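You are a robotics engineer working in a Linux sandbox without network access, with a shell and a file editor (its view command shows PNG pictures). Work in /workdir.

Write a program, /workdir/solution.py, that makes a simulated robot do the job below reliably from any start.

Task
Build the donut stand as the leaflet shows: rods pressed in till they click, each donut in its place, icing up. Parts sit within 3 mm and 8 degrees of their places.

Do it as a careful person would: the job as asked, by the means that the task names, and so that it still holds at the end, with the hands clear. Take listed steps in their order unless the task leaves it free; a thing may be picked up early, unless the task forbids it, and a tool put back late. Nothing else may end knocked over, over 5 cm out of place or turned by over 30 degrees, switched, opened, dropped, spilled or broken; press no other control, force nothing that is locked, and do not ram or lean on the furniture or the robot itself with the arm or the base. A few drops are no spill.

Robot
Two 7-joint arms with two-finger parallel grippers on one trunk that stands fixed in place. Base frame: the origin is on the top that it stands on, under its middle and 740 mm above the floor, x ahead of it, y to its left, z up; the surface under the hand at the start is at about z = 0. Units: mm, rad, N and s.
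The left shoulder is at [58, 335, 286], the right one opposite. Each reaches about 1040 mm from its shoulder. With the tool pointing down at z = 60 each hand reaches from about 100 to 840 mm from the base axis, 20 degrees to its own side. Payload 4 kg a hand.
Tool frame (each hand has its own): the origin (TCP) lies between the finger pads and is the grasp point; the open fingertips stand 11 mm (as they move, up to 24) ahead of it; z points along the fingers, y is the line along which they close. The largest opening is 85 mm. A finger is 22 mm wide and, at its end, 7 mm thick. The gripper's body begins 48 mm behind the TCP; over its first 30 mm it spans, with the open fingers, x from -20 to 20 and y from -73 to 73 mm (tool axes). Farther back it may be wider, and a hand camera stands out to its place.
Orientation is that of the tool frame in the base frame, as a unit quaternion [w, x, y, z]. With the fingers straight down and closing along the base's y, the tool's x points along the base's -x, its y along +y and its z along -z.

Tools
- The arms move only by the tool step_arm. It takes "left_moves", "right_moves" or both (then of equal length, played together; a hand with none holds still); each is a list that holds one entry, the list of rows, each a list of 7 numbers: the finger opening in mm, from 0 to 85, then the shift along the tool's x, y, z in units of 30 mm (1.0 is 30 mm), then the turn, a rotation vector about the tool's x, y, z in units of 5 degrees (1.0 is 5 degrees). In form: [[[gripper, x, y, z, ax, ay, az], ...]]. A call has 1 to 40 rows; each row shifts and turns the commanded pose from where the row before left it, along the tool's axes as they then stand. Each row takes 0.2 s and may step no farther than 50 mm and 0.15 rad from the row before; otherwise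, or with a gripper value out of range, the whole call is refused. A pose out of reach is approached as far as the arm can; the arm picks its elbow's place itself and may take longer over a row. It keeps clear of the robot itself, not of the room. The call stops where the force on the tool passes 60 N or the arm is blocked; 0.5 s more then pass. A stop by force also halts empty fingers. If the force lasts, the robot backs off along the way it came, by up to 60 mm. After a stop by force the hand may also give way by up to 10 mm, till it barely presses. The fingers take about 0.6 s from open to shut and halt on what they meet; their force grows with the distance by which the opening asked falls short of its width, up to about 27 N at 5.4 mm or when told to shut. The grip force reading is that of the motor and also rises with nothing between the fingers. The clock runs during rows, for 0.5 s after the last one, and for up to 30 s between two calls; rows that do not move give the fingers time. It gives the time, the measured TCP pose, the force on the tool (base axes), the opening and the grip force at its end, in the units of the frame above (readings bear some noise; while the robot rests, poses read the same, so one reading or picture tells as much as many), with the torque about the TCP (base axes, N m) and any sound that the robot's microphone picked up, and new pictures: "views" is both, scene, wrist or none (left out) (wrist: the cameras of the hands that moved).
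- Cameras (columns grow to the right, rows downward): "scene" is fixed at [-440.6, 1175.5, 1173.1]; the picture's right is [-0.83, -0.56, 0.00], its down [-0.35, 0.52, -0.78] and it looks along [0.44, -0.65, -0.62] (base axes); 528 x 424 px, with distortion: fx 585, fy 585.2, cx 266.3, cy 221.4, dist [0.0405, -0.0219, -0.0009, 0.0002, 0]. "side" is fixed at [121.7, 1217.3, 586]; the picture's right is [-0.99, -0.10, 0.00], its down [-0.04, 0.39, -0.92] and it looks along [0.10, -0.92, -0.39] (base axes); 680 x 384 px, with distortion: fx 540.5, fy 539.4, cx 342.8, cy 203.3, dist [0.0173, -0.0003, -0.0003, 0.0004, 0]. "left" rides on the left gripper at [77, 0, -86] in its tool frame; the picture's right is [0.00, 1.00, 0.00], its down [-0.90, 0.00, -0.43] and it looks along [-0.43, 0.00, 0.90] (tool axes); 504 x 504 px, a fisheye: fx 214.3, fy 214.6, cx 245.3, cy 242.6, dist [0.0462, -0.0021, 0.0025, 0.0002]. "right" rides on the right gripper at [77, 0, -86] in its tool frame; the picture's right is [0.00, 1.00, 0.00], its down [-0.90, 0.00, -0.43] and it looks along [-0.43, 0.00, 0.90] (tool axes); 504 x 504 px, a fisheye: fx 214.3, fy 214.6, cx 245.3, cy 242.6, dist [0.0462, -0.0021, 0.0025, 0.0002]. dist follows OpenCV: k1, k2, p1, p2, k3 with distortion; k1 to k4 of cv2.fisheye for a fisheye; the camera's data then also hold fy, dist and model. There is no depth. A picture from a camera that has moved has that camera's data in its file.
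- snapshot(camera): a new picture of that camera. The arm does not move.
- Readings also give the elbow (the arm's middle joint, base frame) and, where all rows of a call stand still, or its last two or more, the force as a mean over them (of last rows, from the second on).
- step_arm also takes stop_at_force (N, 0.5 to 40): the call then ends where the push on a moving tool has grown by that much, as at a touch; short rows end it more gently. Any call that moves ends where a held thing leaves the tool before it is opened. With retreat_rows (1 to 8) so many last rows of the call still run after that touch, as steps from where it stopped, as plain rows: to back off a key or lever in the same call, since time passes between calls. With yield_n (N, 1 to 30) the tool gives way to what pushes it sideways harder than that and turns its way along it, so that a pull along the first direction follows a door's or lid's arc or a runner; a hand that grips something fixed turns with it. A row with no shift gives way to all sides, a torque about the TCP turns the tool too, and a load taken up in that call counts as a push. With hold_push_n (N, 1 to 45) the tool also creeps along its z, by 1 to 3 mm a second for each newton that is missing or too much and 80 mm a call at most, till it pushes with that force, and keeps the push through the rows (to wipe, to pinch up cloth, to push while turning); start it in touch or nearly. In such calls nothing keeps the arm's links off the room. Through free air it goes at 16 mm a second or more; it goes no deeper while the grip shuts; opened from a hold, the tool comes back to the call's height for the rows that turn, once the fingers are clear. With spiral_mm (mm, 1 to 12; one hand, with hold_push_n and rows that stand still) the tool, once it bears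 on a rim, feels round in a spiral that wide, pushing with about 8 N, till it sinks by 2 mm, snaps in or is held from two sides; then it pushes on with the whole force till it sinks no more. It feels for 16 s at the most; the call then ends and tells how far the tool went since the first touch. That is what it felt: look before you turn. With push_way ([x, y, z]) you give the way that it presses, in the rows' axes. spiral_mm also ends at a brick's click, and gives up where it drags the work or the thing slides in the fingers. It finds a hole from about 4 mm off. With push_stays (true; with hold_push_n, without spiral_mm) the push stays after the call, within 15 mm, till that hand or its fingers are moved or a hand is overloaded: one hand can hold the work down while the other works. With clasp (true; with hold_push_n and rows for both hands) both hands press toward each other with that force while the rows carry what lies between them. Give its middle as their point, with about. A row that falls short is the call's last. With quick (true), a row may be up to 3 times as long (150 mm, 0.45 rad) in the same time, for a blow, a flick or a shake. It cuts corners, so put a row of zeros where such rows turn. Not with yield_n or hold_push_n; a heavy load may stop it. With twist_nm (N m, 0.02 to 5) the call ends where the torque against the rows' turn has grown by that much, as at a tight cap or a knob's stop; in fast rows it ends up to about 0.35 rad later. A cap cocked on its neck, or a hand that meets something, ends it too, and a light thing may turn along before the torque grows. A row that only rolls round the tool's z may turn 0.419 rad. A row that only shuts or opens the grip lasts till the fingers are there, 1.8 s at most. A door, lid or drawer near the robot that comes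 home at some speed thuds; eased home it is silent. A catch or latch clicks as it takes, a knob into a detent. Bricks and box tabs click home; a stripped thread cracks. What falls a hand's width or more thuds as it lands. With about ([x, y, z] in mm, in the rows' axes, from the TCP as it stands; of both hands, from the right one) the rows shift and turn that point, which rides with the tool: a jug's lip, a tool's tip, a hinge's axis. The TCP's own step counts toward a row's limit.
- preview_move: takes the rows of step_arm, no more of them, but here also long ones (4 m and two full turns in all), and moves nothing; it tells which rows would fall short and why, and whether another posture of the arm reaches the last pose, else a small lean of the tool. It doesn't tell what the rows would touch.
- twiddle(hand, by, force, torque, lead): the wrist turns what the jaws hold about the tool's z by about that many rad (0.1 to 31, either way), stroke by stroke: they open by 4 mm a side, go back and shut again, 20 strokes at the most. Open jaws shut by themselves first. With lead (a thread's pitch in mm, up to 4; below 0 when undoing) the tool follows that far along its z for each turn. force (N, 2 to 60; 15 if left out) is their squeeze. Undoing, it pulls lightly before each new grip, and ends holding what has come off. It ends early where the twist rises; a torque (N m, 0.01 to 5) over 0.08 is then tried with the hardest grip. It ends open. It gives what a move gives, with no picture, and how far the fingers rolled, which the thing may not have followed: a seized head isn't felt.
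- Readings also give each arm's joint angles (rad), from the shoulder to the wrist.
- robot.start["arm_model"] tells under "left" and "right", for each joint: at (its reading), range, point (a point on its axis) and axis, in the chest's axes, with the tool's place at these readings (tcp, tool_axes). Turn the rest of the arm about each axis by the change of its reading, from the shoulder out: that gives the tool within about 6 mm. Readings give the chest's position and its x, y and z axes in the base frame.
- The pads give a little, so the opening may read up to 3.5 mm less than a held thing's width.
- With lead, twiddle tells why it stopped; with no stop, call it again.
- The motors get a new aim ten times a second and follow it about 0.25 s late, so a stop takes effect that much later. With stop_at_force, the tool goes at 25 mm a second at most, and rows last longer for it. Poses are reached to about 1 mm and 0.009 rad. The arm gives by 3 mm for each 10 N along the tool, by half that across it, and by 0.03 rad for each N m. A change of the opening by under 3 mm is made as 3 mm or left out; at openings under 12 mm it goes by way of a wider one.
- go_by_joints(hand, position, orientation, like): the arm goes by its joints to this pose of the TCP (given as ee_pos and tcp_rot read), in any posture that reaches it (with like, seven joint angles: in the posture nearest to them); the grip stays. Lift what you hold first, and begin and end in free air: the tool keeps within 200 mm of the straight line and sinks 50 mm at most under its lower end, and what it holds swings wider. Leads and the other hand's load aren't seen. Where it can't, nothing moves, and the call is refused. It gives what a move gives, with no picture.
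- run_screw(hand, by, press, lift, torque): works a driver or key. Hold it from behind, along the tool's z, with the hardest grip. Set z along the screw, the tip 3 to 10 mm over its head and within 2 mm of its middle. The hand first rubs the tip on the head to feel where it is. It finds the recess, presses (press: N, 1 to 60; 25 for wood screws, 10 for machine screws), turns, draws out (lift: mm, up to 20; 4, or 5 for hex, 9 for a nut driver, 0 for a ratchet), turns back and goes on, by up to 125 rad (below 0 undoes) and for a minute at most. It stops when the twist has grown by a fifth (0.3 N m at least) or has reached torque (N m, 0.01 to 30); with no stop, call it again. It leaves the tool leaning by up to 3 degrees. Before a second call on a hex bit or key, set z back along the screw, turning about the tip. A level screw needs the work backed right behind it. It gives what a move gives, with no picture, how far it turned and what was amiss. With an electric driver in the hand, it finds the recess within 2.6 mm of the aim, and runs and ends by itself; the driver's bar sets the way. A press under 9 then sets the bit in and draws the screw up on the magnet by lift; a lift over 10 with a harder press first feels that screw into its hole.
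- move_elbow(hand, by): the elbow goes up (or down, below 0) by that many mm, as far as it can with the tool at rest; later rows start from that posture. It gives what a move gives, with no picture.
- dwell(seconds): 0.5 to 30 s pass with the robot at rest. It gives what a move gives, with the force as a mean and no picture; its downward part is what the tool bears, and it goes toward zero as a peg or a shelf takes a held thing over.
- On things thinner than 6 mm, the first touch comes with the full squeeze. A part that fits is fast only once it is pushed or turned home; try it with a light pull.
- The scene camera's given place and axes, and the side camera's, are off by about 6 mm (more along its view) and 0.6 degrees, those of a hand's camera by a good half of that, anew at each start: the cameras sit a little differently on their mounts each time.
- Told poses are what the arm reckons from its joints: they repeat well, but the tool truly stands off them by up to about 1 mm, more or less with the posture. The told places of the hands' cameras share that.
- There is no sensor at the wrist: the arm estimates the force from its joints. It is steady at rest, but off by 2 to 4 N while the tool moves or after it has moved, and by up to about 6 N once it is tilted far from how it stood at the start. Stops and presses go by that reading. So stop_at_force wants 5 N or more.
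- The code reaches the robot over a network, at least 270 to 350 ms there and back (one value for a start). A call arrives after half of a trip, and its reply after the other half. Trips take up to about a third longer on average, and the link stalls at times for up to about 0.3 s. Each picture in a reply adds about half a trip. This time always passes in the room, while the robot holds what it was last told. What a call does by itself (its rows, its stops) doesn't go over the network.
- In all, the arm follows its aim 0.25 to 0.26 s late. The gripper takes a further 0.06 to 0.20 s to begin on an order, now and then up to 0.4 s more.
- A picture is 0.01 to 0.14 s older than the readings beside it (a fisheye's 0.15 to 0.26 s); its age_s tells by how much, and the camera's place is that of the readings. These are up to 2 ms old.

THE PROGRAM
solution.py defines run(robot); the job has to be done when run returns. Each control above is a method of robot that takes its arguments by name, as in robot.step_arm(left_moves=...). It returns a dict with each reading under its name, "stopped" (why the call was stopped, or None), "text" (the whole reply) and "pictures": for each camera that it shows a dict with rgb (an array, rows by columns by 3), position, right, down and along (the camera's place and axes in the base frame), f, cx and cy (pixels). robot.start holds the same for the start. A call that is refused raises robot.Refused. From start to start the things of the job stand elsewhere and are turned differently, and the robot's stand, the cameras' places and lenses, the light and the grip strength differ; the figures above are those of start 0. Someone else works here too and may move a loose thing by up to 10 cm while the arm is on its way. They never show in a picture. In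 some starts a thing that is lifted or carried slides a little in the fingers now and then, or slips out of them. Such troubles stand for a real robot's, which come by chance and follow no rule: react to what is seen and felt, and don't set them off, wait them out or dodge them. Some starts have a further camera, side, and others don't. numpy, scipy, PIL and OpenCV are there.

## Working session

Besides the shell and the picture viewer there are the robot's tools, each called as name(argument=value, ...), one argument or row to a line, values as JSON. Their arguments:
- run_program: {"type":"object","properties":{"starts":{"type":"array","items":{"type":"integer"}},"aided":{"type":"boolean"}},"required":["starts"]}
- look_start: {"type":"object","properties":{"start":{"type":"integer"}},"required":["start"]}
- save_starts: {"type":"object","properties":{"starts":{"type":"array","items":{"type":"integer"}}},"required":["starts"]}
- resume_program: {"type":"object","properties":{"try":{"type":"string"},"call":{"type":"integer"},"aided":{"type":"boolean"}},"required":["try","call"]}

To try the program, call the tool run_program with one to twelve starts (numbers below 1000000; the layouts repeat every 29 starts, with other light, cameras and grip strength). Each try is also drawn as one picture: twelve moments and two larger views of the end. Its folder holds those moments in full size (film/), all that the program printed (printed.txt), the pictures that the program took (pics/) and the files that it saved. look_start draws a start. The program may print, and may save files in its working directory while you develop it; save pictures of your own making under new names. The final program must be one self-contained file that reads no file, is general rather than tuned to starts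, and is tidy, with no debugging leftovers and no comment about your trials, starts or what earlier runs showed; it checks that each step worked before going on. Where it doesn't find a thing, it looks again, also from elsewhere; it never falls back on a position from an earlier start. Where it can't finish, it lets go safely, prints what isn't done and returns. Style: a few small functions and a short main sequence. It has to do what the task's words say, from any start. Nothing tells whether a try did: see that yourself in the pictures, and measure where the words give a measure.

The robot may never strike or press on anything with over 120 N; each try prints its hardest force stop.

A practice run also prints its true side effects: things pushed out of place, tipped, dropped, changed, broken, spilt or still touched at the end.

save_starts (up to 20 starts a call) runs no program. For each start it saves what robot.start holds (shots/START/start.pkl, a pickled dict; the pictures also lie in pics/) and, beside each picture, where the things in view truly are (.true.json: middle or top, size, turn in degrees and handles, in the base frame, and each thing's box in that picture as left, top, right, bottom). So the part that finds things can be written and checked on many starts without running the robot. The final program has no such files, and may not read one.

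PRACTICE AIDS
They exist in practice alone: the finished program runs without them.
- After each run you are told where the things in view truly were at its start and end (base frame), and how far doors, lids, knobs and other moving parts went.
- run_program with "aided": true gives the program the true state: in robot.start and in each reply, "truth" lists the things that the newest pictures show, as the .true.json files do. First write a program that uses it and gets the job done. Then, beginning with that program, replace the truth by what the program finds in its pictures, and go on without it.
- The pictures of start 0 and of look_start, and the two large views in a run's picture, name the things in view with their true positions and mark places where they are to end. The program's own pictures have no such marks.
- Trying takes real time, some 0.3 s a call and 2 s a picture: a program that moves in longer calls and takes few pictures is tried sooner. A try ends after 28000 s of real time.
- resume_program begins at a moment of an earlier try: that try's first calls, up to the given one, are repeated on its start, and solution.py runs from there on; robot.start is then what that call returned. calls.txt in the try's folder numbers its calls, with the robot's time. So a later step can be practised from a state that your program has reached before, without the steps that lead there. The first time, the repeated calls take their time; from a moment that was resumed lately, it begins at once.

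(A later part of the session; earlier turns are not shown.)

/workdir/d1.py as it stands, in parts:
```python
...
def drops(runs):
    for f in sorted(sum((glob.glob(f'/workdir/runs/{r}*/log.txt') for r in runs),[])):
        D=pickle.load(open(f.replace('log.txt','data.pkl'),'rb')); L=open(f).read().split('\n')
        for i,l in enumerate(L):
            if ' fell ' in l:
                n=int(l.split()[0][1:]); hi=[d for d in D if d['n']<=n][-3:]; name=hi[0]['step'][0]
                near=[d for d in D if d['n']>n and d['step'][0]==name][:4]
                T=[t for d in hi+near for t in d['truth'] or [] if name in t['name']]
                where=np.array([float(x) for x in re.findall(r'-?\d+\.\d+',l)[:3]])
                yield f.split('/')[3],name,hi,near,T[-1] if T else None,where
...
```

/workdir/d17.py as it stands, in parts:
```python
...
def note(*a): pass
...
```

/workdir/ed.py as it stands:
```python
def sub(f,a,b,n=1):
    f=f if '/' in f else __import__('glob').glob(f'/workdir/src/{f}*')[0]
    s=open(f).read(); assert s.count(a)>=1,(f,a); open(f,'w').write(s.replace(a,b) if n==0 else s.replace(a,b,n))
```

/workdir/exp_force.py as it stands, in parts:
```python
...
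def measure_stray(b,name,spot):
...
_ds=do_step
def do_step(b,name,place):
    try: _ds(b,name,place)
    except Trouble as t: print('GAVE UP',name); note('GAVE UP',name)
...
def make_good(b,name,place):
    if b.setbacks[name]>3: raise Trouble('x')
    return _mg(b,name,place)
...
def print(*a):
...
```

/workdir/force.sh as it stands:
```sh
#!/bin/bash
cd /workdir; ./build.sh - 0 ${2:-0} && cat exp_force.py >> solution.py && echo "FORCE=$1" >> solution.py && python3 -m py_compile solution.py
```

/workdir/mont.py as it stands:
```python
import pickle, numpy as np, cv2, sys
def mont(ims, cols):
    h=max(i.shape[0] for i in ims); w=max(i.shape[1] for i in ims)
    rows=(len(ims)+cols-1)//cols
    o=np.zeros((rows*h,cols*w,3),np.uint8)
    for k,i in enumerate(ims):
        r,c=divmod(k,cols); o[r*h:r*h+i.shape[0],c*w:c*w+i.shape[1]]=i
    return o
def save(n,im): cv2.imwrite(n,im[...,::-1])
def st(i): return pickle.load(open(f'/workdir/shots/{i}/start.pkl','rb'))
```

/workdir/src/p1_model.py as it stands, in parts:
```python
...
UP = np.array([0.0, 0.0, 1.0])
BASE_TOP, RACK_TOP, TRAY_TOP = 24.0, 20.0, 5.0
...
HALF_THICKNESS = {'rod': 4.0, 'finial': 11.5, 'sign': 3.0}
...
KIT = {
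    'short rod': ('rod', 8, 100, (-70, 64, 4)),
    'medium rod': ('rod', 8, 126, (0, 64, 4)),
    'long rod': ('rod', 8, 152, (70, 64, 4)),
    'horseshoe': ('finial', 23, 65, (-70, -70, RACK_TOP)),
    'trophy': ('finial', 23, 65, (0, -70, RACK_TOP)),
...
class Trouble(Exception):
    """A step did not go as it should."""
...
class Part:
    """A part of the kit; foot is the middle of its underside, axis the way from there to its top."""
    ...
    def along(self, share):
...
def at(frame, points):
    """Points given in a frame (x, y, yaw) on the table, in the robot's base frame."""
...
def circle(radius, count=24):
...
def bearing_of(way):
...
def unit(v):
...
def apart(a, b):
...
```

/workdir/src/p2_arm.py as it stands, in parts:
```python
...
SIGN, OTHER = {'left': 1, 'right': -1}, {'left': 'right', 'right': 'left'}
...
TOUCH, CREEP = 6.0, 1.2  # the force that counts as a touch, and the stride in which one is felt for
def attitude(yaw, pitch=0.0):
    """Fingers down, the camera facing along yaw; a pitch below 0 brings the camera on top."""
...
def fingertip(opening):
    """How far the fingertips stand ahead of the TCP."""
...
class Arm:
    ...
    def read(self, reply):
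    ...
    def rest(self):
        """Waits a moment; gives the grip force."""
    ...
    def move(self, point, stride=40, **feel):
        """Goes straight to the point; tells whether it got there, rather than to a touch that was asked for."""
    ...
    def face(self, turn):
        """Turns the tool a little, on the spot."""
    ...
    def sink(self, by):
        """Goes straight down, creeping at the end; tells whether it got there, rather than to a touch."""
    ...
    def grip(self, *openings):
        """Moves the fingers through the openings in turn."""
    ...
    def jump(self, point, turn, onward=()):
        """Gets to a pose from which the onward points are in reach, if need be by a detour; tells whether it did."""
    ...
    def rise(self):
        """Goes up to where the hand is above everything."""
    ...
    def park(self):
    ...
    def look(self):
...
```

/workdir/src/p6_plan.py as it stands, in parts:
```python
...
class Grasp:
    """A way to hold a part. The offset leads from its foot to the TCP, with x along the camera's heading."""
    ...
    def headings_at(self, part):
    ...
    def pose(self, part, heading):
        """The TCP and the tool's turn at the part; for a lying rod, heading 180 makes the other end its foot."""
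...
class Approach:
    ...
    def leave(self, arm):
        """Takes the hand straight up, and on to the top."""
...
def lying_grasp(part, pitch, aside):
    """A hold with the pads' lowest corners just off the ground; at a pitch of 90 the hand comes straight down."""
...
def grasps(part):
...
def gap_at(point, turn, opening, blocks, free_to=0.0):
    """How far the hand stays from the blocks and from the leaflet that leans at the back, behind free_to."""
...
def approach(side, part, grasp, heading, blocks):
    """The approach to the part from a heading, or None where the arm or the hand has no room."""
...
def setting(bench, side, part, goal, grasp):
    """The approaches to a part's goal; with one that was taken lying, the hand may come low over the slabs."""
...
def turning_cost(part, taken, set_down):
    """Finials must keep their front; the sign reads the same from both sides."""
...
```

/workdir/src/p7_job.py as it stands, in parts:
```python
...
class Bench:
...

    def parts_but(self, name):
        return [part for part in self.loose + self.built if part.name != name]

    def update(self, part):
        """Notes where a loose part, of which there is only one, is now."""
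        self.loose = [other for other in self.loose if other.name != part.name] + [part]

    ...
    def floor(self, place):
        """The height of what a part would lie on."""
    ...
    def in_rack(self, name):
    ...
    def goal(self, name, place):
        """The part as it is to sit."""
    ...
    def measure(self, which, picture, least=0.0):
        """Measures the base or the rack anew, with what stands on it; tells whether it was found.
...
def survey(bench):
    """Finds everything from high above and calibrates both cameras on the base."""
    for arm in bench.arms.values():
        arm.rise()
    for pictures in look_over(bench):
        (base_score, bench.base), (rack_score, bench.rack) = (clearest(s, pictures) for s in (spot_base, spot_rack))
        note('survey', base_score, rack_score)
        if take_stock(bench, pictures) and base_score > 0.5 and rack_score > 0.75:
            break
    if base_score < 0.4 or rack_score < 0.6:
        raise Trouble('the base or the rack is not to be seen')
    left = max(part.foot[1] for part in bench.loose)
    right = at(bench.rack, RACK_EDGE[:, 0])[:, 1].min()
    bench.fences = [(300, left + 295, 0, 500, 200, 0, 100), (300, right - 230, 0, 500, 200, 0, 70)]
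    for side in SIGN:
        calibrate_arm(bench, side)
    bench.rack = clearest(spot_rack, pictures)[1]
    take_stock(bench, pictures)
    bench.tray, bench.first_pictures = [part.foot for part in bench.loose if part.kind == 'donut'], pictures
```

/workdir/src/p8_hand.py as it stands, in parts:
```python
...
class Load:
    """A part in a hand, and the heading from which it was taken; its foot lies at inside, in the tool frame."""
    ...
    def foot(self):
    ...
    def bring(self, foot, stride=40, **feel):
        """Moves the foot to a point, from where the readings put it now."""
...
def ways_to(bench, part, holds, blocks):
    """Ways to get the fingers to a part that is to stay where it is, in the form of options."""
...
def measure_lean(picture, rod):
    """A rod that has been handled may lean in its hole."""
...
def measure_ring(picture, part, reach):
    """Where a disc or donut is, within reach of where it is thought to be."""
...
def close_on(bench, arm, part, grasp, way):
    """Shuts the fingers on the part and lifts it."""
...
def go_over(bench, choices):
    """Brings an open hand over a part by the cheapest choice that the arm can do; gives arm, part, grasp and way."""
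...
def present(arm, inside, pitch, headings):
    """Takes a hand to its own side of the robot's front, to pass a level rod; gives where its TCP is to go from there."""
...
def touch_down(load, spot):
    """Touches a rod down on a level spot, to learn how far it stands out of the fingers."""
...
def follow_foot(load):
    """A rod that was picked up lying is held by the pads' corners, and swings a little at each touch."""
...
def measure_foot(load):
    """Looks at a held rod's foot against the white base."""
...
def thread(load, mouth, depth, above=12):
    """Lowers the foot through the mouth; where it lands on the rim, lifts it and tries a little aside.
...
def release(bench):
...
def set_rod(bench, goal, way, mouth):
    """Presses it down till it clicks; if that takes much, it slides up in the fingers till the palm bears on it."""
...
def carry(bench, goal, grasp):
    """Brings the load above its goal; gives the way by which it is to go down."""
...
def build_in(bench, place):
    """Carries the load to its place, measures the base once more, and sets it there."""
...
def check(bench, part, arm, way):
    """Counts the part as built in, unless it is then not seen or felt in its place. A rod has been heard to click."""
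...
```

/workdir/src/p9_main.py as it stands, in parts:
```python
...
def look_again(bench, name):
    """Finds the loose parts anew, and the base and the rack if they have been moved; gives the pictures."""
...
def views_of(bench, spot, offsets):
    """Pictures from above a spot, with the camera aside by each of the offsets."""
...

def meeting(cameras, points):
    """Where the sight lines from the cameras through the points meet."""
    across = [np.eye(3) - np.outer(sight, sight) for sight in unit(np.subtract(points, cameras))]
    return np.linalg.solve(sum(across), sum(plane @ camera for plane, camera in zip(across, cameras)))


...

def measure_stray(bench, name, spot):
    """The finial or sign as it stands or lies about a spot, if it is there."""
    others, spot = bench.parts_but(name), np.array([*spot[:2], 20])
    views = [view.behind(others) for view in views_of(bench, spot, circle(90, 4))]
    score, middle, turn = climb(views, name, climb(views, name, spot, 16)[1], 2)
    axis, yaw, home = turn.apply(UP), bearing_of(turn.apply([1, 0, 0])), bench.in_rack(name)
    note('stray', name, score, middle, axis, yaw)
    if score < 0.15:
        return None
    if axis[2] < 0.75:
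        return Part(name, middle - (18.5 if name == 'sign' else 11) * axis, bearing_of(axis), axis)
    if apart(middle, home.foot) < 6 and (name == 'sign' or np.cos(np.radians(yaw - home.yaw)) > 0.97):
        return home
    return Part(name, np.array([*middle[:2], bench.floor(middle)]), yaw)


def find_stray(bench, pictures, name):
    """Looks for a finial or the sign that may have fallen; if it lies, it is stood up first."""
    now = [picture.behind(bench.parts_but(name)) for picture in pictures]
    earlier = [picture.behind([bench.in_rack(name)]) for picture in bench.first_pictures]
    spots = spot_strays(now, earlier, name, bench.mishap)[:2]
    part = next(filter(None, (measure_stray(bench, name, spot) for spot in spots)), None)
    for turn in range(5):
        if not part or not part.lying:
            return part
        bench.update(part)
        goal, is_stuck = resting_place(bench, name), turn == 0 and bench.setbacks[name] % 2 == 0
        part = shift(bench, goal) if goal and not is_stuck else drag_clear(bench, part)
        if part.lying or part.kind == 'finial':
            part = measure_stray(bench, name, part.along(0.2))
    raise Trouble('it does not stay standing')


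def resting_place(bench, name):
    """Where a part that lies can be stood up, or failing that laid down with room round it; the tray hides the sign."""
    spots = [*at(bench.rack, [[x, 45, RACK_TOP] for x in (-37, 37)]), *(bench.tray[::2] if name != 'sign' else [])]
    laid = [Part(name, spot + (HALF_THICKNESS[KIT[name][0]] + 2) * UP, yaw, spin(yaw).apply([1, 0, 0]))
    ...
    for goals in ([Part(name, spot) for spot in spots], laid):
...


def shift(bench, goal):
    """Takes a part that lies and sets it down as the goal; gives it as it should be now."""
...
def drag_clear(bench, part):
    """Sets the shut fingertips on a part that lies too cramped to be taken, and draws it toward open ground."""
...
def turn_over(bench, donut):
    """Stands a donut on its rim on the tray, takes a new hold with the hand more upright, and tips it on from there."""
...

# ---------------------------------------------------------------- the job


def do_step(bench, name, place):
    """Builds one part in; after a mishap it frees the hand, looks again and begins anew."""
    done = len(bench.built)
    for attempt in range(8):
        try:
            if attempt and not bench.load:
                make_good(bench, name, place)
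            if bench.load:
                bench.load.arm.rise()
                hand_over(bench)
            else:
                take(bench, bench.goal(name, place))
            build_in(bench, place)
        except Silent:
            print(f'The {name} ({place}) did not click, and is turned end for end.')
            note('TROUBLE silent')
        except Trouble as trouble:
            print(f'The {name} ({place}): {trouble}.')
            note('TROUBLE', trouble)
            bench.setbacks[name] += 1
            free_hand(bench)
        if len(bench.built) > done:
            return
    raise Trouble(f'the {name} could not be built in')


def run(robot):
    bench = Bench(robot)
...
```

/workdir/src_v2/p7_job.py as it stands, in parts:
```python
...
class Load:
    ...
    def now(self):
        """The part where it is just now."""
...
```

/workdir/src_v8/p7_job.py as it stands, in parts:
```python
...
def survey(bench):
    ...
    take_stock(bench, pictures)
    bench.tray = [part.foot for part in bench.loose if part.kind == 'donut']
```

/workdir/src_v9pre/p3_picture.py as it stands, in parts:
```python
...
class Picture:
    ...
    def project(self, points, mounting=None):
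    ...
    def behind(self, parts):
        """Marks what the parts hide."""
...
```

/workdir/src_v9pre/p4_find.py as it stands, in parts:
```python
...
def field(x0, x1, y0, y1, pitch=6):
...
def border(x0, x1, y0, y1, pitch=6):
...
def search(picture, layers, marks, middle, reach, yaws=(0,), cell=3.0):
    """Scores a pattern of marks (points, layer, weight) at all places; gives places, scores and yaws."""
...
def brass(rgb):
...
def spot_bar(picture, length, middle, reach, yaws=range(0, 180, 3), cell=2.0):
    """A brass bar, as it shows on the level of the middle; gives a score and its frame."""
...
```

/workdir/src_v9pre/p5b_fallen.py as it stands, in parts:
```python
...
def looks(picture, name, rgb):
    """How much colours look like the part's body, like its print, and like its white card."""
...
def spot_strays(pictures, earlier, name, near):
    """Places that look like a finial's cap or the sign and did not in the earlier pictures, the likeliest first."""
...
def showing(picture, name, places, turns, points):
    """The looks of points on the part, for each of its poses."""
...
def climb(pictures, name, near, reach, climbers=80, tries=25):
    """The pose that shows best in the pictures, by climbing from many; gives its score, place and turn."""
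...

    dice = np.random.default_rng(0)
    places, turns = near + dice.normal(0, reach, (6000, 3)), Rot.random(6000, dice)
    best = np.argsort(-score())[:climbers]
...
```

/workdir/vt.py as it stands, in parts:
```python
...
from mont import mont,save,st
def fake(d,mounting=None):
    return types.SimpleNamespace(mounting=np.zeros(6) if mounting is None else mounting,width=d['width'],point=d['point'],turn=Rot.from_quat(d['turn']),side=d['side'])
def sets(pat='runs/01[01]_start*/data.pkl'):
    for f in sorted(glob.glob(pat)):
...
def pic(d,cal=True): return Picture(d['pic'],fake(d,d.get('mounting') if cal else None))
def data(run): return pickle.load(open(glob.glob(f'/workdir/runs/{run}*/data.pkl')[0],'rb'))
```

```bash
cd /workdir && python3 - <<'E'
from vt import *
from PIL import Image
ims=[]
for run,k,c in (('050_start117',50,[280,-212,29]),('050_start117',95,[400,-455,90]),('050_start118',31,[280,-247,35]),('050_start115',35,[288,-263,35])):
    d=data(run)[k]; p=pic(d); u,v=np.clip(p.project(np.array(c,float)).astype(int),125,379)
    ims.append(cv2.resize(d['pic']['rgb'][v-125:v+125,u-125:u+125],None,fx=1.5,fy=1.5,interpolation=cv2.INTER_CUBIC))
Image.fromarray(mont(ims,4)).save('v/a.png')
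E
```

```text
(no output)
```

View /workdir/v/a.png

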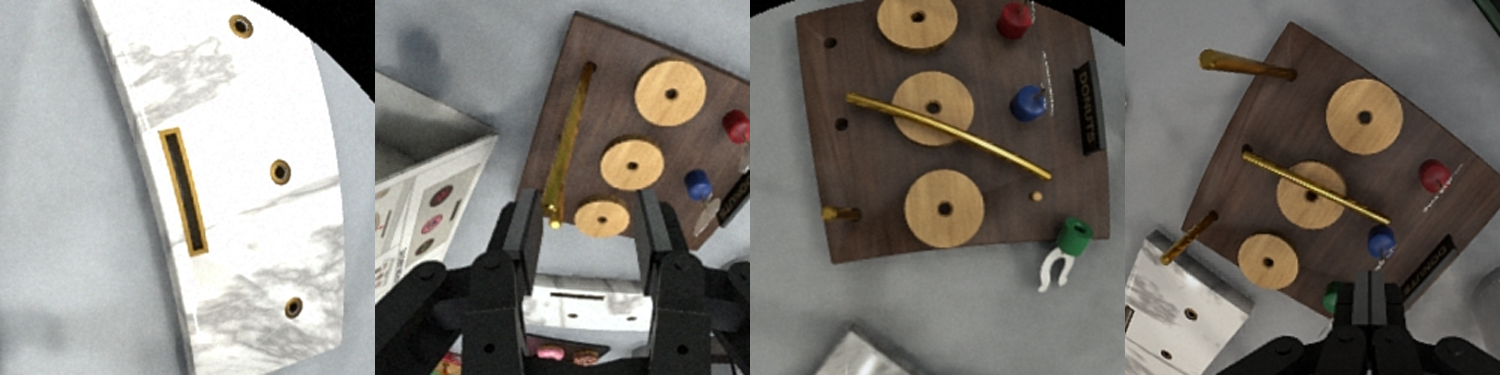

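```bash
cd /workdir && python3 - <<'E'
import re
from ed import sub
def cut(f,a,b,new):
    import glob; f=glob.glob(f'/workdir/src/{f}*')[0]; s=open(f).read(); i=s.index(a); j=s.index(b,i+1); open(f,'w').write(s[:i]+new+s[j:])
# load as a property
sub('p7', "self.base = self.rack = self.busy = self.load = self.mishap = None", "self.base = self.rack = self.busy = self.mishap = None")
sub('p7', "    def use(self, side):", '''    @property
    def load(self):
        return self.arms[self.busy].load

    def use(self, side):''')
sub('p8', "    bench.load = arm.load = Load(", "    arm.load = Load(")
cut('p8', "def release(bench):", "def set_rod(", '''def release(load):
    load.arm.grip(load.grasp.opening)
    load.arm.move(load.arm.aim + 15 * UP, 8)


''')
sub('p8', "    release(bench)\n    check(", "    release(load)\n    check(")
cut('p8', "def follow_foot(", "def measure_foot(", "")
sub('p8', '''        if load.part.lying and load.part.kind == 'rod':
            follow_foot(load)
''', '')
cut('p8', "def present(", "# ---------------------------------------------------------------- setting a part", '''def present(arm, inside, heading, pitch):
    """Takes a hand to its own side of the robot's front, to pass a level rod; gives where it is to go from there."""
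    aside = np.array([0.0, SIGN[arm.side], 0.0])
    turn = Rot.from_euler('x', -90 * aside[1], degrees=True) * attitude(heading, pitch)
    point = np.array([430.0, 0.0, 310.0]) - turn.apply(inside)
    if not arm.jump(point + 90 * aside, turn, [point - 70 * aside]):
        raise Trouble('the hands do not get together')
    return point


def hand_over(bench):
    """Passes a rod to the other hand, which feels for its free end and takes it there, crosswise to the first."""
    load, giver, taker = bench.load, bench.load.arm, bench.arms[OTHER[bench.busy]]
    giver.rise()
    taker.grip(0)
    out, ready = np.array([0.0, SIGN[taker.side], 0.0]), present(taker, 50 * UP, 180, 0)
    giver.move(present(giver, load.inside, out[1] * (-90 if load.grasp.pitch > 30 else 90), load.grasp.pitch))
    taker.move(ready)
    if taker.move(ready - 55 * out, CREEP, stop_at_force=TOUCH):
        raise Trouble('its end is not felt')
    pads = giver.point + giver.turn.apply([[x, 0, fingertip(8)] for x in (-11, 11)])
    touch, depth = taker.point, min(40, ((taker.point - pads) @ out).min() - fingertip(0) - 4)
    note('felt end', (touch - load.foot()) @ out - 24, depth)
    taker.move(touch + 4 * out)
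    taker.grip(30)
    taker.move(touch - depth * out, 10, stop_at_force=TOUCH)
    taker.grip(0)
    taker.rest()
    note('passed', taker.width, taker.squeeze, taker.force, giver.force)
    if not taker.holds():
        raise Trouble('the other hand missed it')
    grasp = Grasp(0, (load.part.height - depth + fingertip(8)) * UP, 8, 30)
    taker.load, bench.busy = Load(taker, bench.in_rack(load.part.name), grasp, 0, grasp.offset), taker.side
    giver.grip(40)
    giver.move(giver.aim - 80 * giver.facing.apply(UP))
    taker.move(taker.aim + 100 * out)
    giver.park()
    taker.face(attitude(180))


def take(bench, goal):
    """Picks up a part for a goal; a rod that lies is passed on, to be held by its end."""
    arm, part, grasp, way = go_over(bench, options(bench, goal))
    arm.move(way.low + 70 * UP)
    if part.is_ring:
        part.foot = measure_ring(bench.look(arm, part), part, 25)
    elif part.racked and not bench.measure('rack', bench.look(arm)):
        raise Trouble('the rack is not where it was')
    if part.kind == 'rod' and not part.lying and bench.setbacks[part.name]:
        measure_lean(arm.look(), part)
    close_on(bench, arm, part, grasp, way)
    if part.kind == 'rod' and part.lying:
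        hand_over(bench)


''')
cut('p8', "def options(", "def measure_lean(", '''def ways_to(bench, part, holds):
    """Ways to get the fingers to a part, as cost, side, part, grasp and approach; little room costs."""
    blocks = bench.blocks(part)
    return [(way.cost + hold.cost + 0.3 * (side != bench.busy), side, part, hold, way)
            for side, hold in itertools.product(SIGN, holds) for heading in hold.headings_at(part)
            if (way := approach(side, part, hold, heading, blocks))]


def options(bench, goal):
    """The ways to the parts that suit a goal, of those by which the hand can also set the part there."""
    parts, settings, found = [part for part in bench.loose if part.name == goal.name], {}, []
    holds = grasps(parts[0]) if parts else []
    for cost, side, part, grasp, way in (choice for part in parts for choice in ways_to(bench, part, holds)):
        if (side, id(grasp)) not in settings:
            settings[side, id(grasp)] = setting(bench, side, part, goal, grasp)
        onward = [s.cost + turning_cost(part, way.heading, s.heading) for s in settings[side, id(grasp)]]
        cost += 0 if part.kind == 'rod' and part.lying else min(onward, default=np.inf)
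        found.append((cost + 0.5 * bench.setbacks[goal.name, side, grasp.pitch], side, part, grasp, way))
    return [choice for choice in found if choice[0] < np.inf]


''')
sub('p8', "apart(top, rod.foot) > rod.height / 11", "apart(top, rod.foot) > rod.height / 6.5")
E
grep -n "ways_to\|release(\|bench.load = \|b.load" src/*.py exp_force.py
```

```text
src/p8_hand.py:34:def ways_to(bench, part, holds):
src/p8_hand.py:46:    for cost, side, part, grasp, way in (choice for part in parts for choice in ways_to(bench, part, holds)):
src/p8_hand.py:235:def release(load):
src/p8_hand.py:286:    arm, _, pinch, way = go_over(bench, ways_to(bench, flat, pinches, bench.blocks(part)))
src/p8_hand.py:325:    release(load)
src/p9_main.py:16:    release(bench)
src/p9_main.py:35:            release(bench)
src/p9_main.py:142:    release(bench)
src/p9_main.py:153:    arm, *_, way = go_over(bench, ways_to(bench, back, tips, blocks))
src/p9_main.py:184:    release(bench)
exp_force.py:4:    part=b.load.part; arm=b.load.arm
exp_force.py:9:        arm.grip(arm.width+8); b.load=None; note('FORCED',arm.point)
```

```bash
cd /workdir && cat >> ed.py <<'E'
def cut(f,a,b,new):
    f=__import__('glob').glob(f'/workdir/src/{f}*')[0]; s=open(f).read(); i=s.index(a); j=s.index(b,i+1) if b else len(s); open(f,'w').write(s[:i]+new+s[j:])
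E
python3 - <<'E'
from ed import sub,cut
cut('p8', "def ways_to(", "def measure_lean(", '''def ways_to(bench, part, holds, blocks):
    """Ways to get the fingers to a part, as cost, side, part, grasp and approach; little room costs."""
    return [(way.cost + hold.cost + 0.5 * (side != bench.busy), side, part, hold, way)
            for side, hold in itertools.product(SIGN, holds) for heading in hold.headings_at(part)
            if (way := approach(side, part, hold, heading, blocks))]


def options(bench, goal):
    """Ways to a part that suits the goal, by which the hand also has room to set it there."""
    parts, found = [part for part in bench.loose if part.name == goal.name], []
    if parts and parts[0].lying and goal.kind == 'rod':
        return ways_to(bench, parts[0], grasps(parts[0]), bench.blocks(parts[0]))
    for side, grasp in itertools.product(SIGN, grasps(parts[0]) if parts else []):
        settings = setting(bench, side, parts[0], goal, grasp)
        cost = grasp.cost + 0.3 * (side != bench.busy) + 0.5 * bench.setbacks[goal.name, side, grasp.pitch]
        for part in parts if settings else []:
            blocks, headings = bench.blocks(part), grasp.headings_at(part)
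            for way in filter(None, (approach(side, part, grasp, heading, blocks) for heading in headings)):
                onward = min(s.cost + turning_cost(part, way.heading, s.heading) for s in settings)
                found.append((cost + way.cost + onward, side, part, grasp, way))
    return [choice for choice in found if choice[0] < np.inf]


''')
cut('p6', "def lying_grasp(", "    if part.kind == 'rod':\n        return [Grasp(p, part.height", '''def lying_grasp(part, pitch, spot, cost):
    """A hold at a spot along the part, the pads' corners just off the ground; at pitch 90 the hand points down."""
    corner = attitude(0, pitch).apply([-11 * np.sign(90 - pitch), 0, fingertip(part.width)])
    return Grasp(pitch, [HALF_THICKNESS[part.kind] - 1.5, 0, spot] - corner, part.width, 14, cost=cost)


def grasps(part):
    if part.lying and part.kind == 'rod':
        return [lying_grasp(part, p, spot, (90 - p) / 30 + abs(spot - part.height / 2) / 40)
                for p in (90, 75, 60, 45) for spot in range(50, part.height - 20, 13)]
    if part.lying:
        return [lying_grasp(part, p, 11 + 7 * np.sign(90 - p) if part.kind == 'finial' else 18.5, abs(p - 45) / 40)
                for p in (45, 55, 35, 70, 90, 110, 125)]
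''')
sub('p6', "    gap = gap_at(low, turn, grasp.opening, [*blocks, other_arm], free_to) if room > -0.04 else 0\n",
"    feeling = low + 3 * part.lying * UP\n    gap = gap_at(feeling, turn, grasp.opening, [*blocks, other_arm], free_to) if room > -0.04 else 0\n")
sub('p9', "spot + (HALF_THICKNESS[KIT[name][0]] + 2) * UP", "spot + HALF_THICKNESS[KIT[name][0]] * UP")
cut('p9', "def stand_back(", "def look_again(", '''def put_down(bench, goal):
    """Sets the load down on level ground; gives the hand's heading."""
    load = bench.load
    way = carry(bench, goal)
    load.arm.sink(way.clear[2] - way.low[2] + 6)
    release(load)
    way.leave(load.arm)
    return way.heading


def stand_back(bench):
    """Sets the load down in its place in the rack, or a ring where it lay."""
    load, name = bench.load, bench.load.part.name
    home = bench.in_rack(name) if load.part.home else load.part
    way = carry(bench, home)
    if home.home:
        load.bring(home.foot + 60 * UP)
        bench.measure('rack', bench.look(load.arm))
        home = bench.in_rack(name)
    if home.kind == 'rod':
        touch_down(load, at(bench.rack, [home.home[0] + 16, home.home[1], RACK_TOP]))
    thread(load, home.foot + 12 * UP, 17 if home.home else 12, above=16)
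    release(load)
    way.leave(load.arm)


def free_hand(bench):
    """Gets the working hand empty and above everything; a load that can't go back is let go where it touches down."""
    arm = bench.arms[bench.busy]
    bench.mishap = arm.point
    try:
        bench.arms[OTHER[arm.side]].park()
        arm.rise()
        if arm.load:
            bench.setbacks[arm.load.part.name, arm.side, arm.load.grasp.pitch] += 1
            put_down(bench, arm.load.part) if arm.load.part.lying else stand_back(bench)
    except Trouble as trouble:
        print(f'Freeing the hand: {trouble}.')
        note('TROUBLE again', trouble)
        if arm.load:
            arm.sink(arm.load.foot()[2])
            release(arm.load)
        arm.rise()


''')
cut('p9', "def shift(", "def drag_clear(", '''def shift(bench, goal):
    """Takes a part that lies and sets it down as the goal; gives it as it should be now."""
    take(bench, goal)
    if goal.lying:
        put_down(bench, goal)
        return goal
    bench.load.grasp.slack = 34  # wide enough to let a figure out
    return Part(goal.name, goal.foot, put_down(bench, goal) + 90)


''')
sub('p8', '''def carry(bench, goal, grasp):''', 'def carry(bench, goal):')
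sub('p8', "load.part, goal, grasp)\n", "load.part, goal, load.grasp)\n")
sub('p8', "carry(bench, goal, load.grasp)", "carry(bench, goal)")
sub('p9', "    arm, pitch = bench.load.arm, bench.load.grasp.pitch\n    middle = bench.load.inside", "    load, arm, pitch = bench.load, bench.load.arm, bench.load.grasp.pitch\n    middle = load.inside")
sub('p9', "    leaning.headings = headings(spot)\n    way = carry(bench, spot, leaning)\n", "    first, load.grasp, leaning.headings = load.grasp, leaning, headings(spot)\n    way = carry(bench, spot)\n")
E
grep -n "first, load.grasp" -B8 -A16 src/p9_main.py
```

```text
173-        return [way.heading for way in setting(bench, arm.side, donut, spot, upright)]
174-
175-    take(bench, donut)
176-    load, arm, pitch = bench.load, bench.load.arm, bench.load.grasp.pitch
177-    middle = load.inside + attitude(0, pitch).inv().apply(donut.height / 2 * UP)
178-    leaning, upright = (Grasp(p, [22, 0, 27] - attitude(0, p).apply(middle), donut.width, 13) for p in (pitch + 90, pitch + 52))
179-    free = [Part(donut.name, spot) for spot in bench.tray if all(apart(spot, part.foot) > 70 for part in bench.loose)]
180-    spot = max(free or [donut], key=lambda spot: len(headings(spot)))
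181:    first, load.grasp, leaning.headings = load.grasp, leaning, headings(spot)
182-    way = carry(bench, spot)
183-    arm.move(way.low, 10)
184-    if not arm.rows_through([upright.pose(spot, way.heading)]):
185-        raise Trouble('there is no room to turn it over')
186-    arm.grip(leaning.opening)
187-    arm.glide(*upright.pose(spot, way.heading))
188-    shut_gently(arm)
189-    arm.move(arm.aim + 8 * UP)
190-    arm.glide(way.low + 8 * UP, way.turn)
191-    arm.move(way.low + 3 * UP)
192-    release(bench)
193-    way.leave(arm)
194-
195-
196-def make_good(bench, name, place):
197-    """Looks again after a mishap. A fallen rod is stood back in the rack; else it is there, or loose in its bush."""
```

```bash
cd /workdir && python3 - <<'E'
from ed import sub,cut
sub('p8', 'def carry(bench, goal):', 'def carry(bench, goal, grasp):')
sub('p8', "load.part, goal, load.grasp)\n", "load.part, goal, grasp)\n")
sub('p8', "carry(bench, goal)\n", "carry(bench, goal, load.grasp)\n")
sub('p9', "carry(bench, goal)\n", "carry(bench, goal, load.grasp)\n")
sub('p9', "carry(bench, home)\n", "carry(bench, home, load.grasp)\n")
sub('p9', "    first, load.grasp, leaning.headings = load.grasp, leaning, headings(spot)\n    way = carry(bench, spot)\n", "    leaning.headings = headings(spot)\n    way = carry(bench, spot, leaning)\n")
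sub('p9', "    arm.move(way.low + 3 * UP)\n    release(bench)", "    arm.move(way.low + 3 * UP)\n    release(load)")
cut('p4', "\n\ndef spot_bar(", None, "\n\n")
sub('p5b', "finding a finial or the sign in any pose", "finding a fallen part in any pose")
sub('p5b', "    if name == 'sign':\n        slate", "    if KIT[name][0] == 'rod':\n        return [brass(rgb)]\n    if name == 'sign':\n        slate")
cut('p5b', "def spot_strays(", "def showing(", '''def spot_strays(pictures, earlier, name, near):
    """Places that look like the part and did not in the earlier pictures, the likeliest first."""
    def scored(picture):
        return search(picture, lambda rgb, seen: [np.where(seen, looks(picture, name, rgb)[0], 0.2)],
                      [(body, 0, 1), (around, 0, -0.8)], near * [1, 1, 0] + 14 * UP, 330, yaws)

    body, around, yaws = {'finial': (circle(5), circle(24), [0]),
                          'sign': (field(-30, 30, -6, 6, 3), border(-46, 46, -34, 34), range(0, 180, 10)),
                          'rod': (field(-48, 48, 0, 0, 3), field(-48, 48, -10, 10, 20), range(0, 180, 4))}[KIT[name][0]]
    places = scored(pictures[0])[0]
    now, before = (np.max([scored(picture)[1] for picture in group], 0) for group in (pictures, earlier))
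    news = cv2.GaussianBlur(now - 0.8 * cv2.dilate(before, np.ones((13, 13))).clip(0.2) + 0.16, (0, 0), 1)
    scores = news - np.linalg.norm(places[..., :2] - near[:2], axis=-1) / 700
    peaks = (scores == cv2.dilate(scores, np.ones((31, 31)))) & (news > 0.3)
    return places[peaks][np.argsort(-scores[peaks])]


''')
sub('p5b', "def sign_scores(", '''def rod_scores(picture, name, places, turns):
    """How well a brass bar of the rod's length shows, for each pose of its middle."""
    def see(alongs, asides):
        points = np.array(list(itertools.product(alongs, asides)))
        return showing(picture, name, places, turns, points[:, :1] * UP + points[:, 1:] * across)[0].mean(-1)

    across = unit(np.cross(turns.inv().apply(picture.pose()[0] - places), UP))[:, None]
    stations = np.linspace(-1, 1, 15) * (KIT[name][2] / 2 - 2)
    ends = see(stations[[0, -1]], (-2, 2)) - see(stations[[0, -1]] + [-6, 6], (-2, 2))
    return see(stations, (-2.5, 0, 2.5)) - see(stations, (-6, 6)) + 0.15 * ends - 0.35


def sign_scores(''')
sub('p5b', '''        return np.mean([(sign_scores if name == 'sign' else finial_scores)(p, name, places, turns) for p in pictures], 0)

''', '''        return np.mean([scores_in(picture, name, places, turns) for picture in pictures], 0)

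    scores_in = {'rod': rod_scores, 'finial': finial_scores, 'sign': sign_scores}[KIT[name][0]]
''')
E
cat > d20.py <<'E'
# offline: rod finder on recorded fallen rods
from vt import *
import sys,re
def parts(d,name): return [Part(n,f,y) for n,f,y in d['loose']+d['built'] if n!=name]
for f in sorted(glob.glob('runs/050*/log.txt'))[int(sys.argv[1])::2]:
    D=pickle.load(open(f.replace('log.txt','data.pkl'),'rb')); L=open(f).read().split('\n'); pics=[]; last=None; seen=set()
    for l in L:
        w=l.split()
        if ' STEP ' in l: name=' '.join(w[4:6])
        if ' picture ' in l: pics.append(int(w[-1]))
        if ' FORCED ' in l or (' . step' in l and not locals().get('hold')): near=np.array([float(x) for x in re.findall(r'-?\d+\.\d+',l)[:3]])
        if 'TROUBLE' in l: mishap=near.copy()
        if ' stock ' in l: sv=[k for k in pics[-9:] if abs(D[k]['point'][2]-330)<3 and D[k]['n']>D[pics[-1]]['n']-25]
        if ' lies ' in l:
            v=[float(x) for x in re.findall(r'-?\d+\.\d+',l)]; foot,top,ln=np.array(v[6:9]),np.array(v[9:12]),v[12]
            if abs(ln-KIT[name][2])>20 or foot[1]>500 or (name,round(foot[0]/9)) in seen: continue
            seen.add((name,round(foot[0]/9))); d=D[pics[-1]]; t=time.time()
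            home=Part(name,at(d['rack'],KIT[name][3]))
            now=[pic(D[k]).behind(parts(d,name)) for k in sv]; earlier=[pic(dict(D[k],mounting=[q for q in D if q['side']==D[k]['side']][-1]['mounting'])).behind([home]) for k in range(3)]
            c=spot_strays(now,earlier,name,mishap); mid=(foot+top)/2
            views=[pic(D[k]).behind(parts(d,name)) for k in pics[-2:]]; t1=time.time()
            s=np.array([*(c[0] if len(c) and apart(c[0],mid)<60 else mid)[:2],20])
            sc,m,turn=climb(views,name,climb(views,name,s,16)[1],2); ax=turn.apply(UP); tr=unit(top-foot); ax*=np.sign(ax@tr)
            e=m-mid
            print(f[9:17],name[:5],[round(apart(q,mid)) for q in c[:4]],'score %.2f along %.1f across %.1f dz %.1f ang %.1f'%(sc,e@tr,np.linalg.norm((e-(e@tr)*tr)[:2]),e[2],np.degrees(np.arccos(min(1,ax@tr)))),'%.1f %.1f s'%(t1-t,time.time()-t1),flush=True)
E
(python3 d20.py 0 > /tmp/a.txt 2>&1 & python3 d20.py 1 > /tmp/b.txt 2>&1; wait); cat /tmp/a.txt /tmp/b.txt
```

```text
start115 mediu [] score 0.26 along -1.2 across 0.3 dz -1.5 ang 1.4 0.8 1.0 s
start115 mediu [35] score 0.44 along -6.7 across 0.7 dz -3.2 ang 1.0 0.7 1.0 s
start115 mediu [] score 0.12 along 42.5 across 1.4 dz 2.0 ang 88.6 0.7 1.0 s
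start115 long  [26] score 0.46 along 1.5 across 0.7 dz -3.1 ang 2.3 0.7 1.0 s
start117 mediu [] score 0.24 along 0.3 across 0.0 dz -0.1 ang 0.5 0.8 1.1 s
start117 long  [51] score 0.12 along 45.3 across 2.8 dz -2.0 ang 86.4 1.1 1.1 s
start117 short [19, 242] score 0.19 along 1.4 across 0.3 dz -2.2 ang 4.2 1.1 1.1 s
start116 mediu [19] score 0.38 along -0.2 across 0.4 dz -0.4 ang 0.8 0.8 1.0 s
start116 long  [] score 0.14 along 4.4 across 0.3 dz -1.9 ang 0.6 0.7 1.0 s
start116 short [206] score 0.36 along -0.3 across 0.1 dz -2.3 ang 1.7 0.7 1.0 s
start118 mediu [] score 0.36 along -0.9 across 0.0 dz 0.2 ang 1.3 0.7 1.0 s
start118 long  [66] score 0.13 along -47.4 across 0.0 dz -0.8 ang 79.0 0.8 1.1 s
start118 short [9] score 0.47 along 0.4 across 0.1 dz -0.6 ang 1.2 0.8 1.1 s
```

```bash
cd /workdir && python3 - <<'E'
from ed import sub,cut
sub('p5b', "        return [brass(rgb)]\n", "        return [np.clip((yellow - 0.12) / 0.6, 0, 1)]\n")
sub('p5b', '''    body, around, yaws = {''', '''    half = KIT[name][2] / 2 - 2
    body, around, yaws = {''')
sub('p5b', "(field(-48, 48, 0, 0, 3), field(-48, 48, -10, 10, 20), range(0, 180, 4))", "(field(-half, half, 0, 0), field(-half, half, -10, 10, 20), range(0, 180, 2))")
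sub('p5b', "dice.normal(0, reach, (6000, 3)), Rot.random(6000, dice)", "dice.normal(0, reach, (20000, 3)), Rot.random(20000, dice)")
s=open('d20.py').read().replace("if n!=name]","if n!=name and 'rod' in n]"); open('d20.py','w').write(s)
E
(python3 d20.py 0 > /tmp/a.txt 2>&1 & python3 d20.py 1 > /tmp/b.txt 2>&1; wait); cat /tmp/a.txt /tmp/b.txt
```

```text
start115 mediu [3] score 0.51 along -0.6 across 0.2 dz -1.0 ang 0.2 1.2 2.1 s
start115 mediu [28] score 0.70 along -2.0 across 0.4 dz -1.4 ang 1.0 1.1 2.0 s
start115 mediu [13] score 0.39 along -1.5 across 0.1 dz -2.1 ang 0.9 1.2 2.0 s
start115 long  [4, 160] score 0.63 along 0.5 across 0.2 dz -0.6 ang 0.8 1.2 1.9 s
start117 mediu [8] score 0.50 along -0.2 across 0.1 dz 0.1 ang 0.8 1.2 1.9 s
start117 long  [3, 69] score 0.30 along -0.2 across 0.2 dz -0.3 ang 0.1 1.5 1.9 s
start117 short [16, 242] score 0.48 along -0.3 across 0.7 dz 0.5 ang 0.8 1.5 1.8 s
start116 mediu [11] score 0.55 along 0.6 across 0.0 dz 0.3 ang 0.5 1.2 2.1 s
start116 long  [8] score 0.42 along 0.7 across 0.3 dz -2.1 ang 0.8 1.2 1.9 s
start116 short [7, 203] score 0.55 along -0.1 across 0.3 dz -2.1 ang 0.4 1.1 1.9 s
start118 mediu [6] score 0.59 along 0.5 across 0.1 dz -0.2 ang 0.6 1.2 2.0 s
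start118 long  [18] score 0.41 along 11.2 across 0.1 dz -0.9 ang 0.6 1.1 1.9 s
start118 short [9] score 0.66 along 0.5 across 0.0 dz -0.6 ang 0.7 1.1 1.8 s
```

```bash
cd /workdir && python3 - <<'E'
from ed import sub,cut
cut('p7', "    def parts_but(", "    def update(", '''    def parts_but(self, name):
        """The parts that might be taken for this one; a rod may lie on top of others."""
        return [part for part in self.loose + self.built
                if part.name != name and (KIT[name][0] != 'rod' or part.kind == 'rod')]

''')
sub('p7', "    bench.tray, bench.first_pictures = [part.foot for part in bench.loose if part.kind == 'donut'], pictures\n",
"""    bench.tray = [part.foot for part in bench.loose if part.kind == 'donut']
    bench.first_pictures = [picture.behind(part for part in bench.loose if part.racked) for picture in pictures]
""")
cut('p9', "def meeting(", "def resting_place(", '''def measure_stray(bench, name, spot):
    """The part as it lies about a spot, or a finial or the sign as it stands there; None if it is not there."""
    others, home, spot = bench.parts_but(name), bench.in_rack(name), np.array([*spot[:2], 20])
    views = [view.behind(others) for view in views_of(bench, spot, circle(90, 4))]
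    score, middle, turn = climb(views, name, climb(views, name, spot, 16)[1], 2)
    axis, yaw = turn.apply(UP), bearing_of(turn.apply([1, 0, 0]))
    note('stray', name, score, middle, axis, yaw)
    if score < 0.15 or (home.kind == 'rod' and abs(axis[2]) > 0.75):
        return None
    if axis[2] < 0.75:
        return Part(name, middle - (11 if home.kind == 'finial' else home.height / 2) * axis, bearing_of(axis), axis)
    if apart(middle, home.foot) < 6 and (name == 'sign' or np.cos(np.radians(yaw - home.yaw)) > 0.97):
        return home
    return Part(name, np.array([*middle[:2], bench.floor(middle)]), yaw)


def find_stray(bench, pictures, name):
    """Looks for a part that may have fallen, and works it free; a finial or the sign is also stood up."""
    now = [picture.behind(bench.parts_but(name)) for picture in pictures]
    spots = spot_strays(now, bench.first_pictures, name, bench.mishap)[:2]
    part = next(filter(None, (measure_stray(bench, name, spot) for spot in spots)), None)
    for turn in range(5):
        if not part or not part.lying:
            return part
        bench.update(part)
        is_stuck = turn == 0 and np.linalg.norm(bench.mishap - part.along(0.5)) < 50
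        if part.kind == 'rod' and not is_stuck and options(bench, part):
            return part
        goal = part.kind != 'rod' and not is_stuck and resting_place(bench, name)
        part = shift(bench, goal) if goal else drag_clear(bench, part)
        if part.lying or part.kind == 'finial':
            part = measure_stray(bench, name, part.along(0.2 if part.kind == 'finial' else 0.5))
    raise Trouble('it does not come free')


''')
cut('p9', "def make_good(", "# ---------------------------------------------------------------- the job", '''def make_good(bench, name, place):
    """Looks again after a mishap. A part that has not strayed is sought in the rack, a rod also loose in its bush."""
    pictures = look_again(bench, name)
    for donut in [part for part in bench.loose if part.name == 'dough'][:1]:
        turn_over(bench, donut)
        look_again(bench, name)
    kind, *_, home = KIT[name]
    if home:
        in_bush = kind == 'rod' and bench.setbacks[name] % 2 == 0
        bench.update(find_stray(bench, pictures, name) or (bench.goal(name, place) if in_bush else bench.in_rack(name)))


''')
cut('p9', "def do_step(", "def run(", '''def do_step(bench, name, place):
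    """Builds one part in; after a mishap it frees the hand, looks again and begins anew."""
    done = len(bench.built)
    for attempt in range(10):
        try:
            if bench.load:
                hand_over(bench)
            else:
                if attempt:
                    make_good(bench, name, place)
                take(bench, bench.goal(name, place))
            build_in(bench, place)
        except Silent:
            print(f'The {name} ({place}) did not click, and is turned end for end.')
            note('TROUBLE silent')
        except Trouble as trouble:
            print(f'The {name} ({place}): {trouble}.')
            note('TROUBLE', trouble)
            bench.setbacks[name] += 1
            free_hand(bench)
        if len(bench.built) > done:
            return
    free_hand(bench)
    raise Trouble(f'the {name} could not be built in')


''')
s=open('exp_force.py').read().replace("b.load=None; ","").replace("b.setbacks[name]>3","b.setbacks[name]>4"); open('exp_force.py','w').write(s)
E
./force.sh "('medium rod','long rod','short rod')" 3; grep -n "spot_bar\|follow_foot\|find_fallen\|meeting" src/*.py
```

```text
(no output)
```

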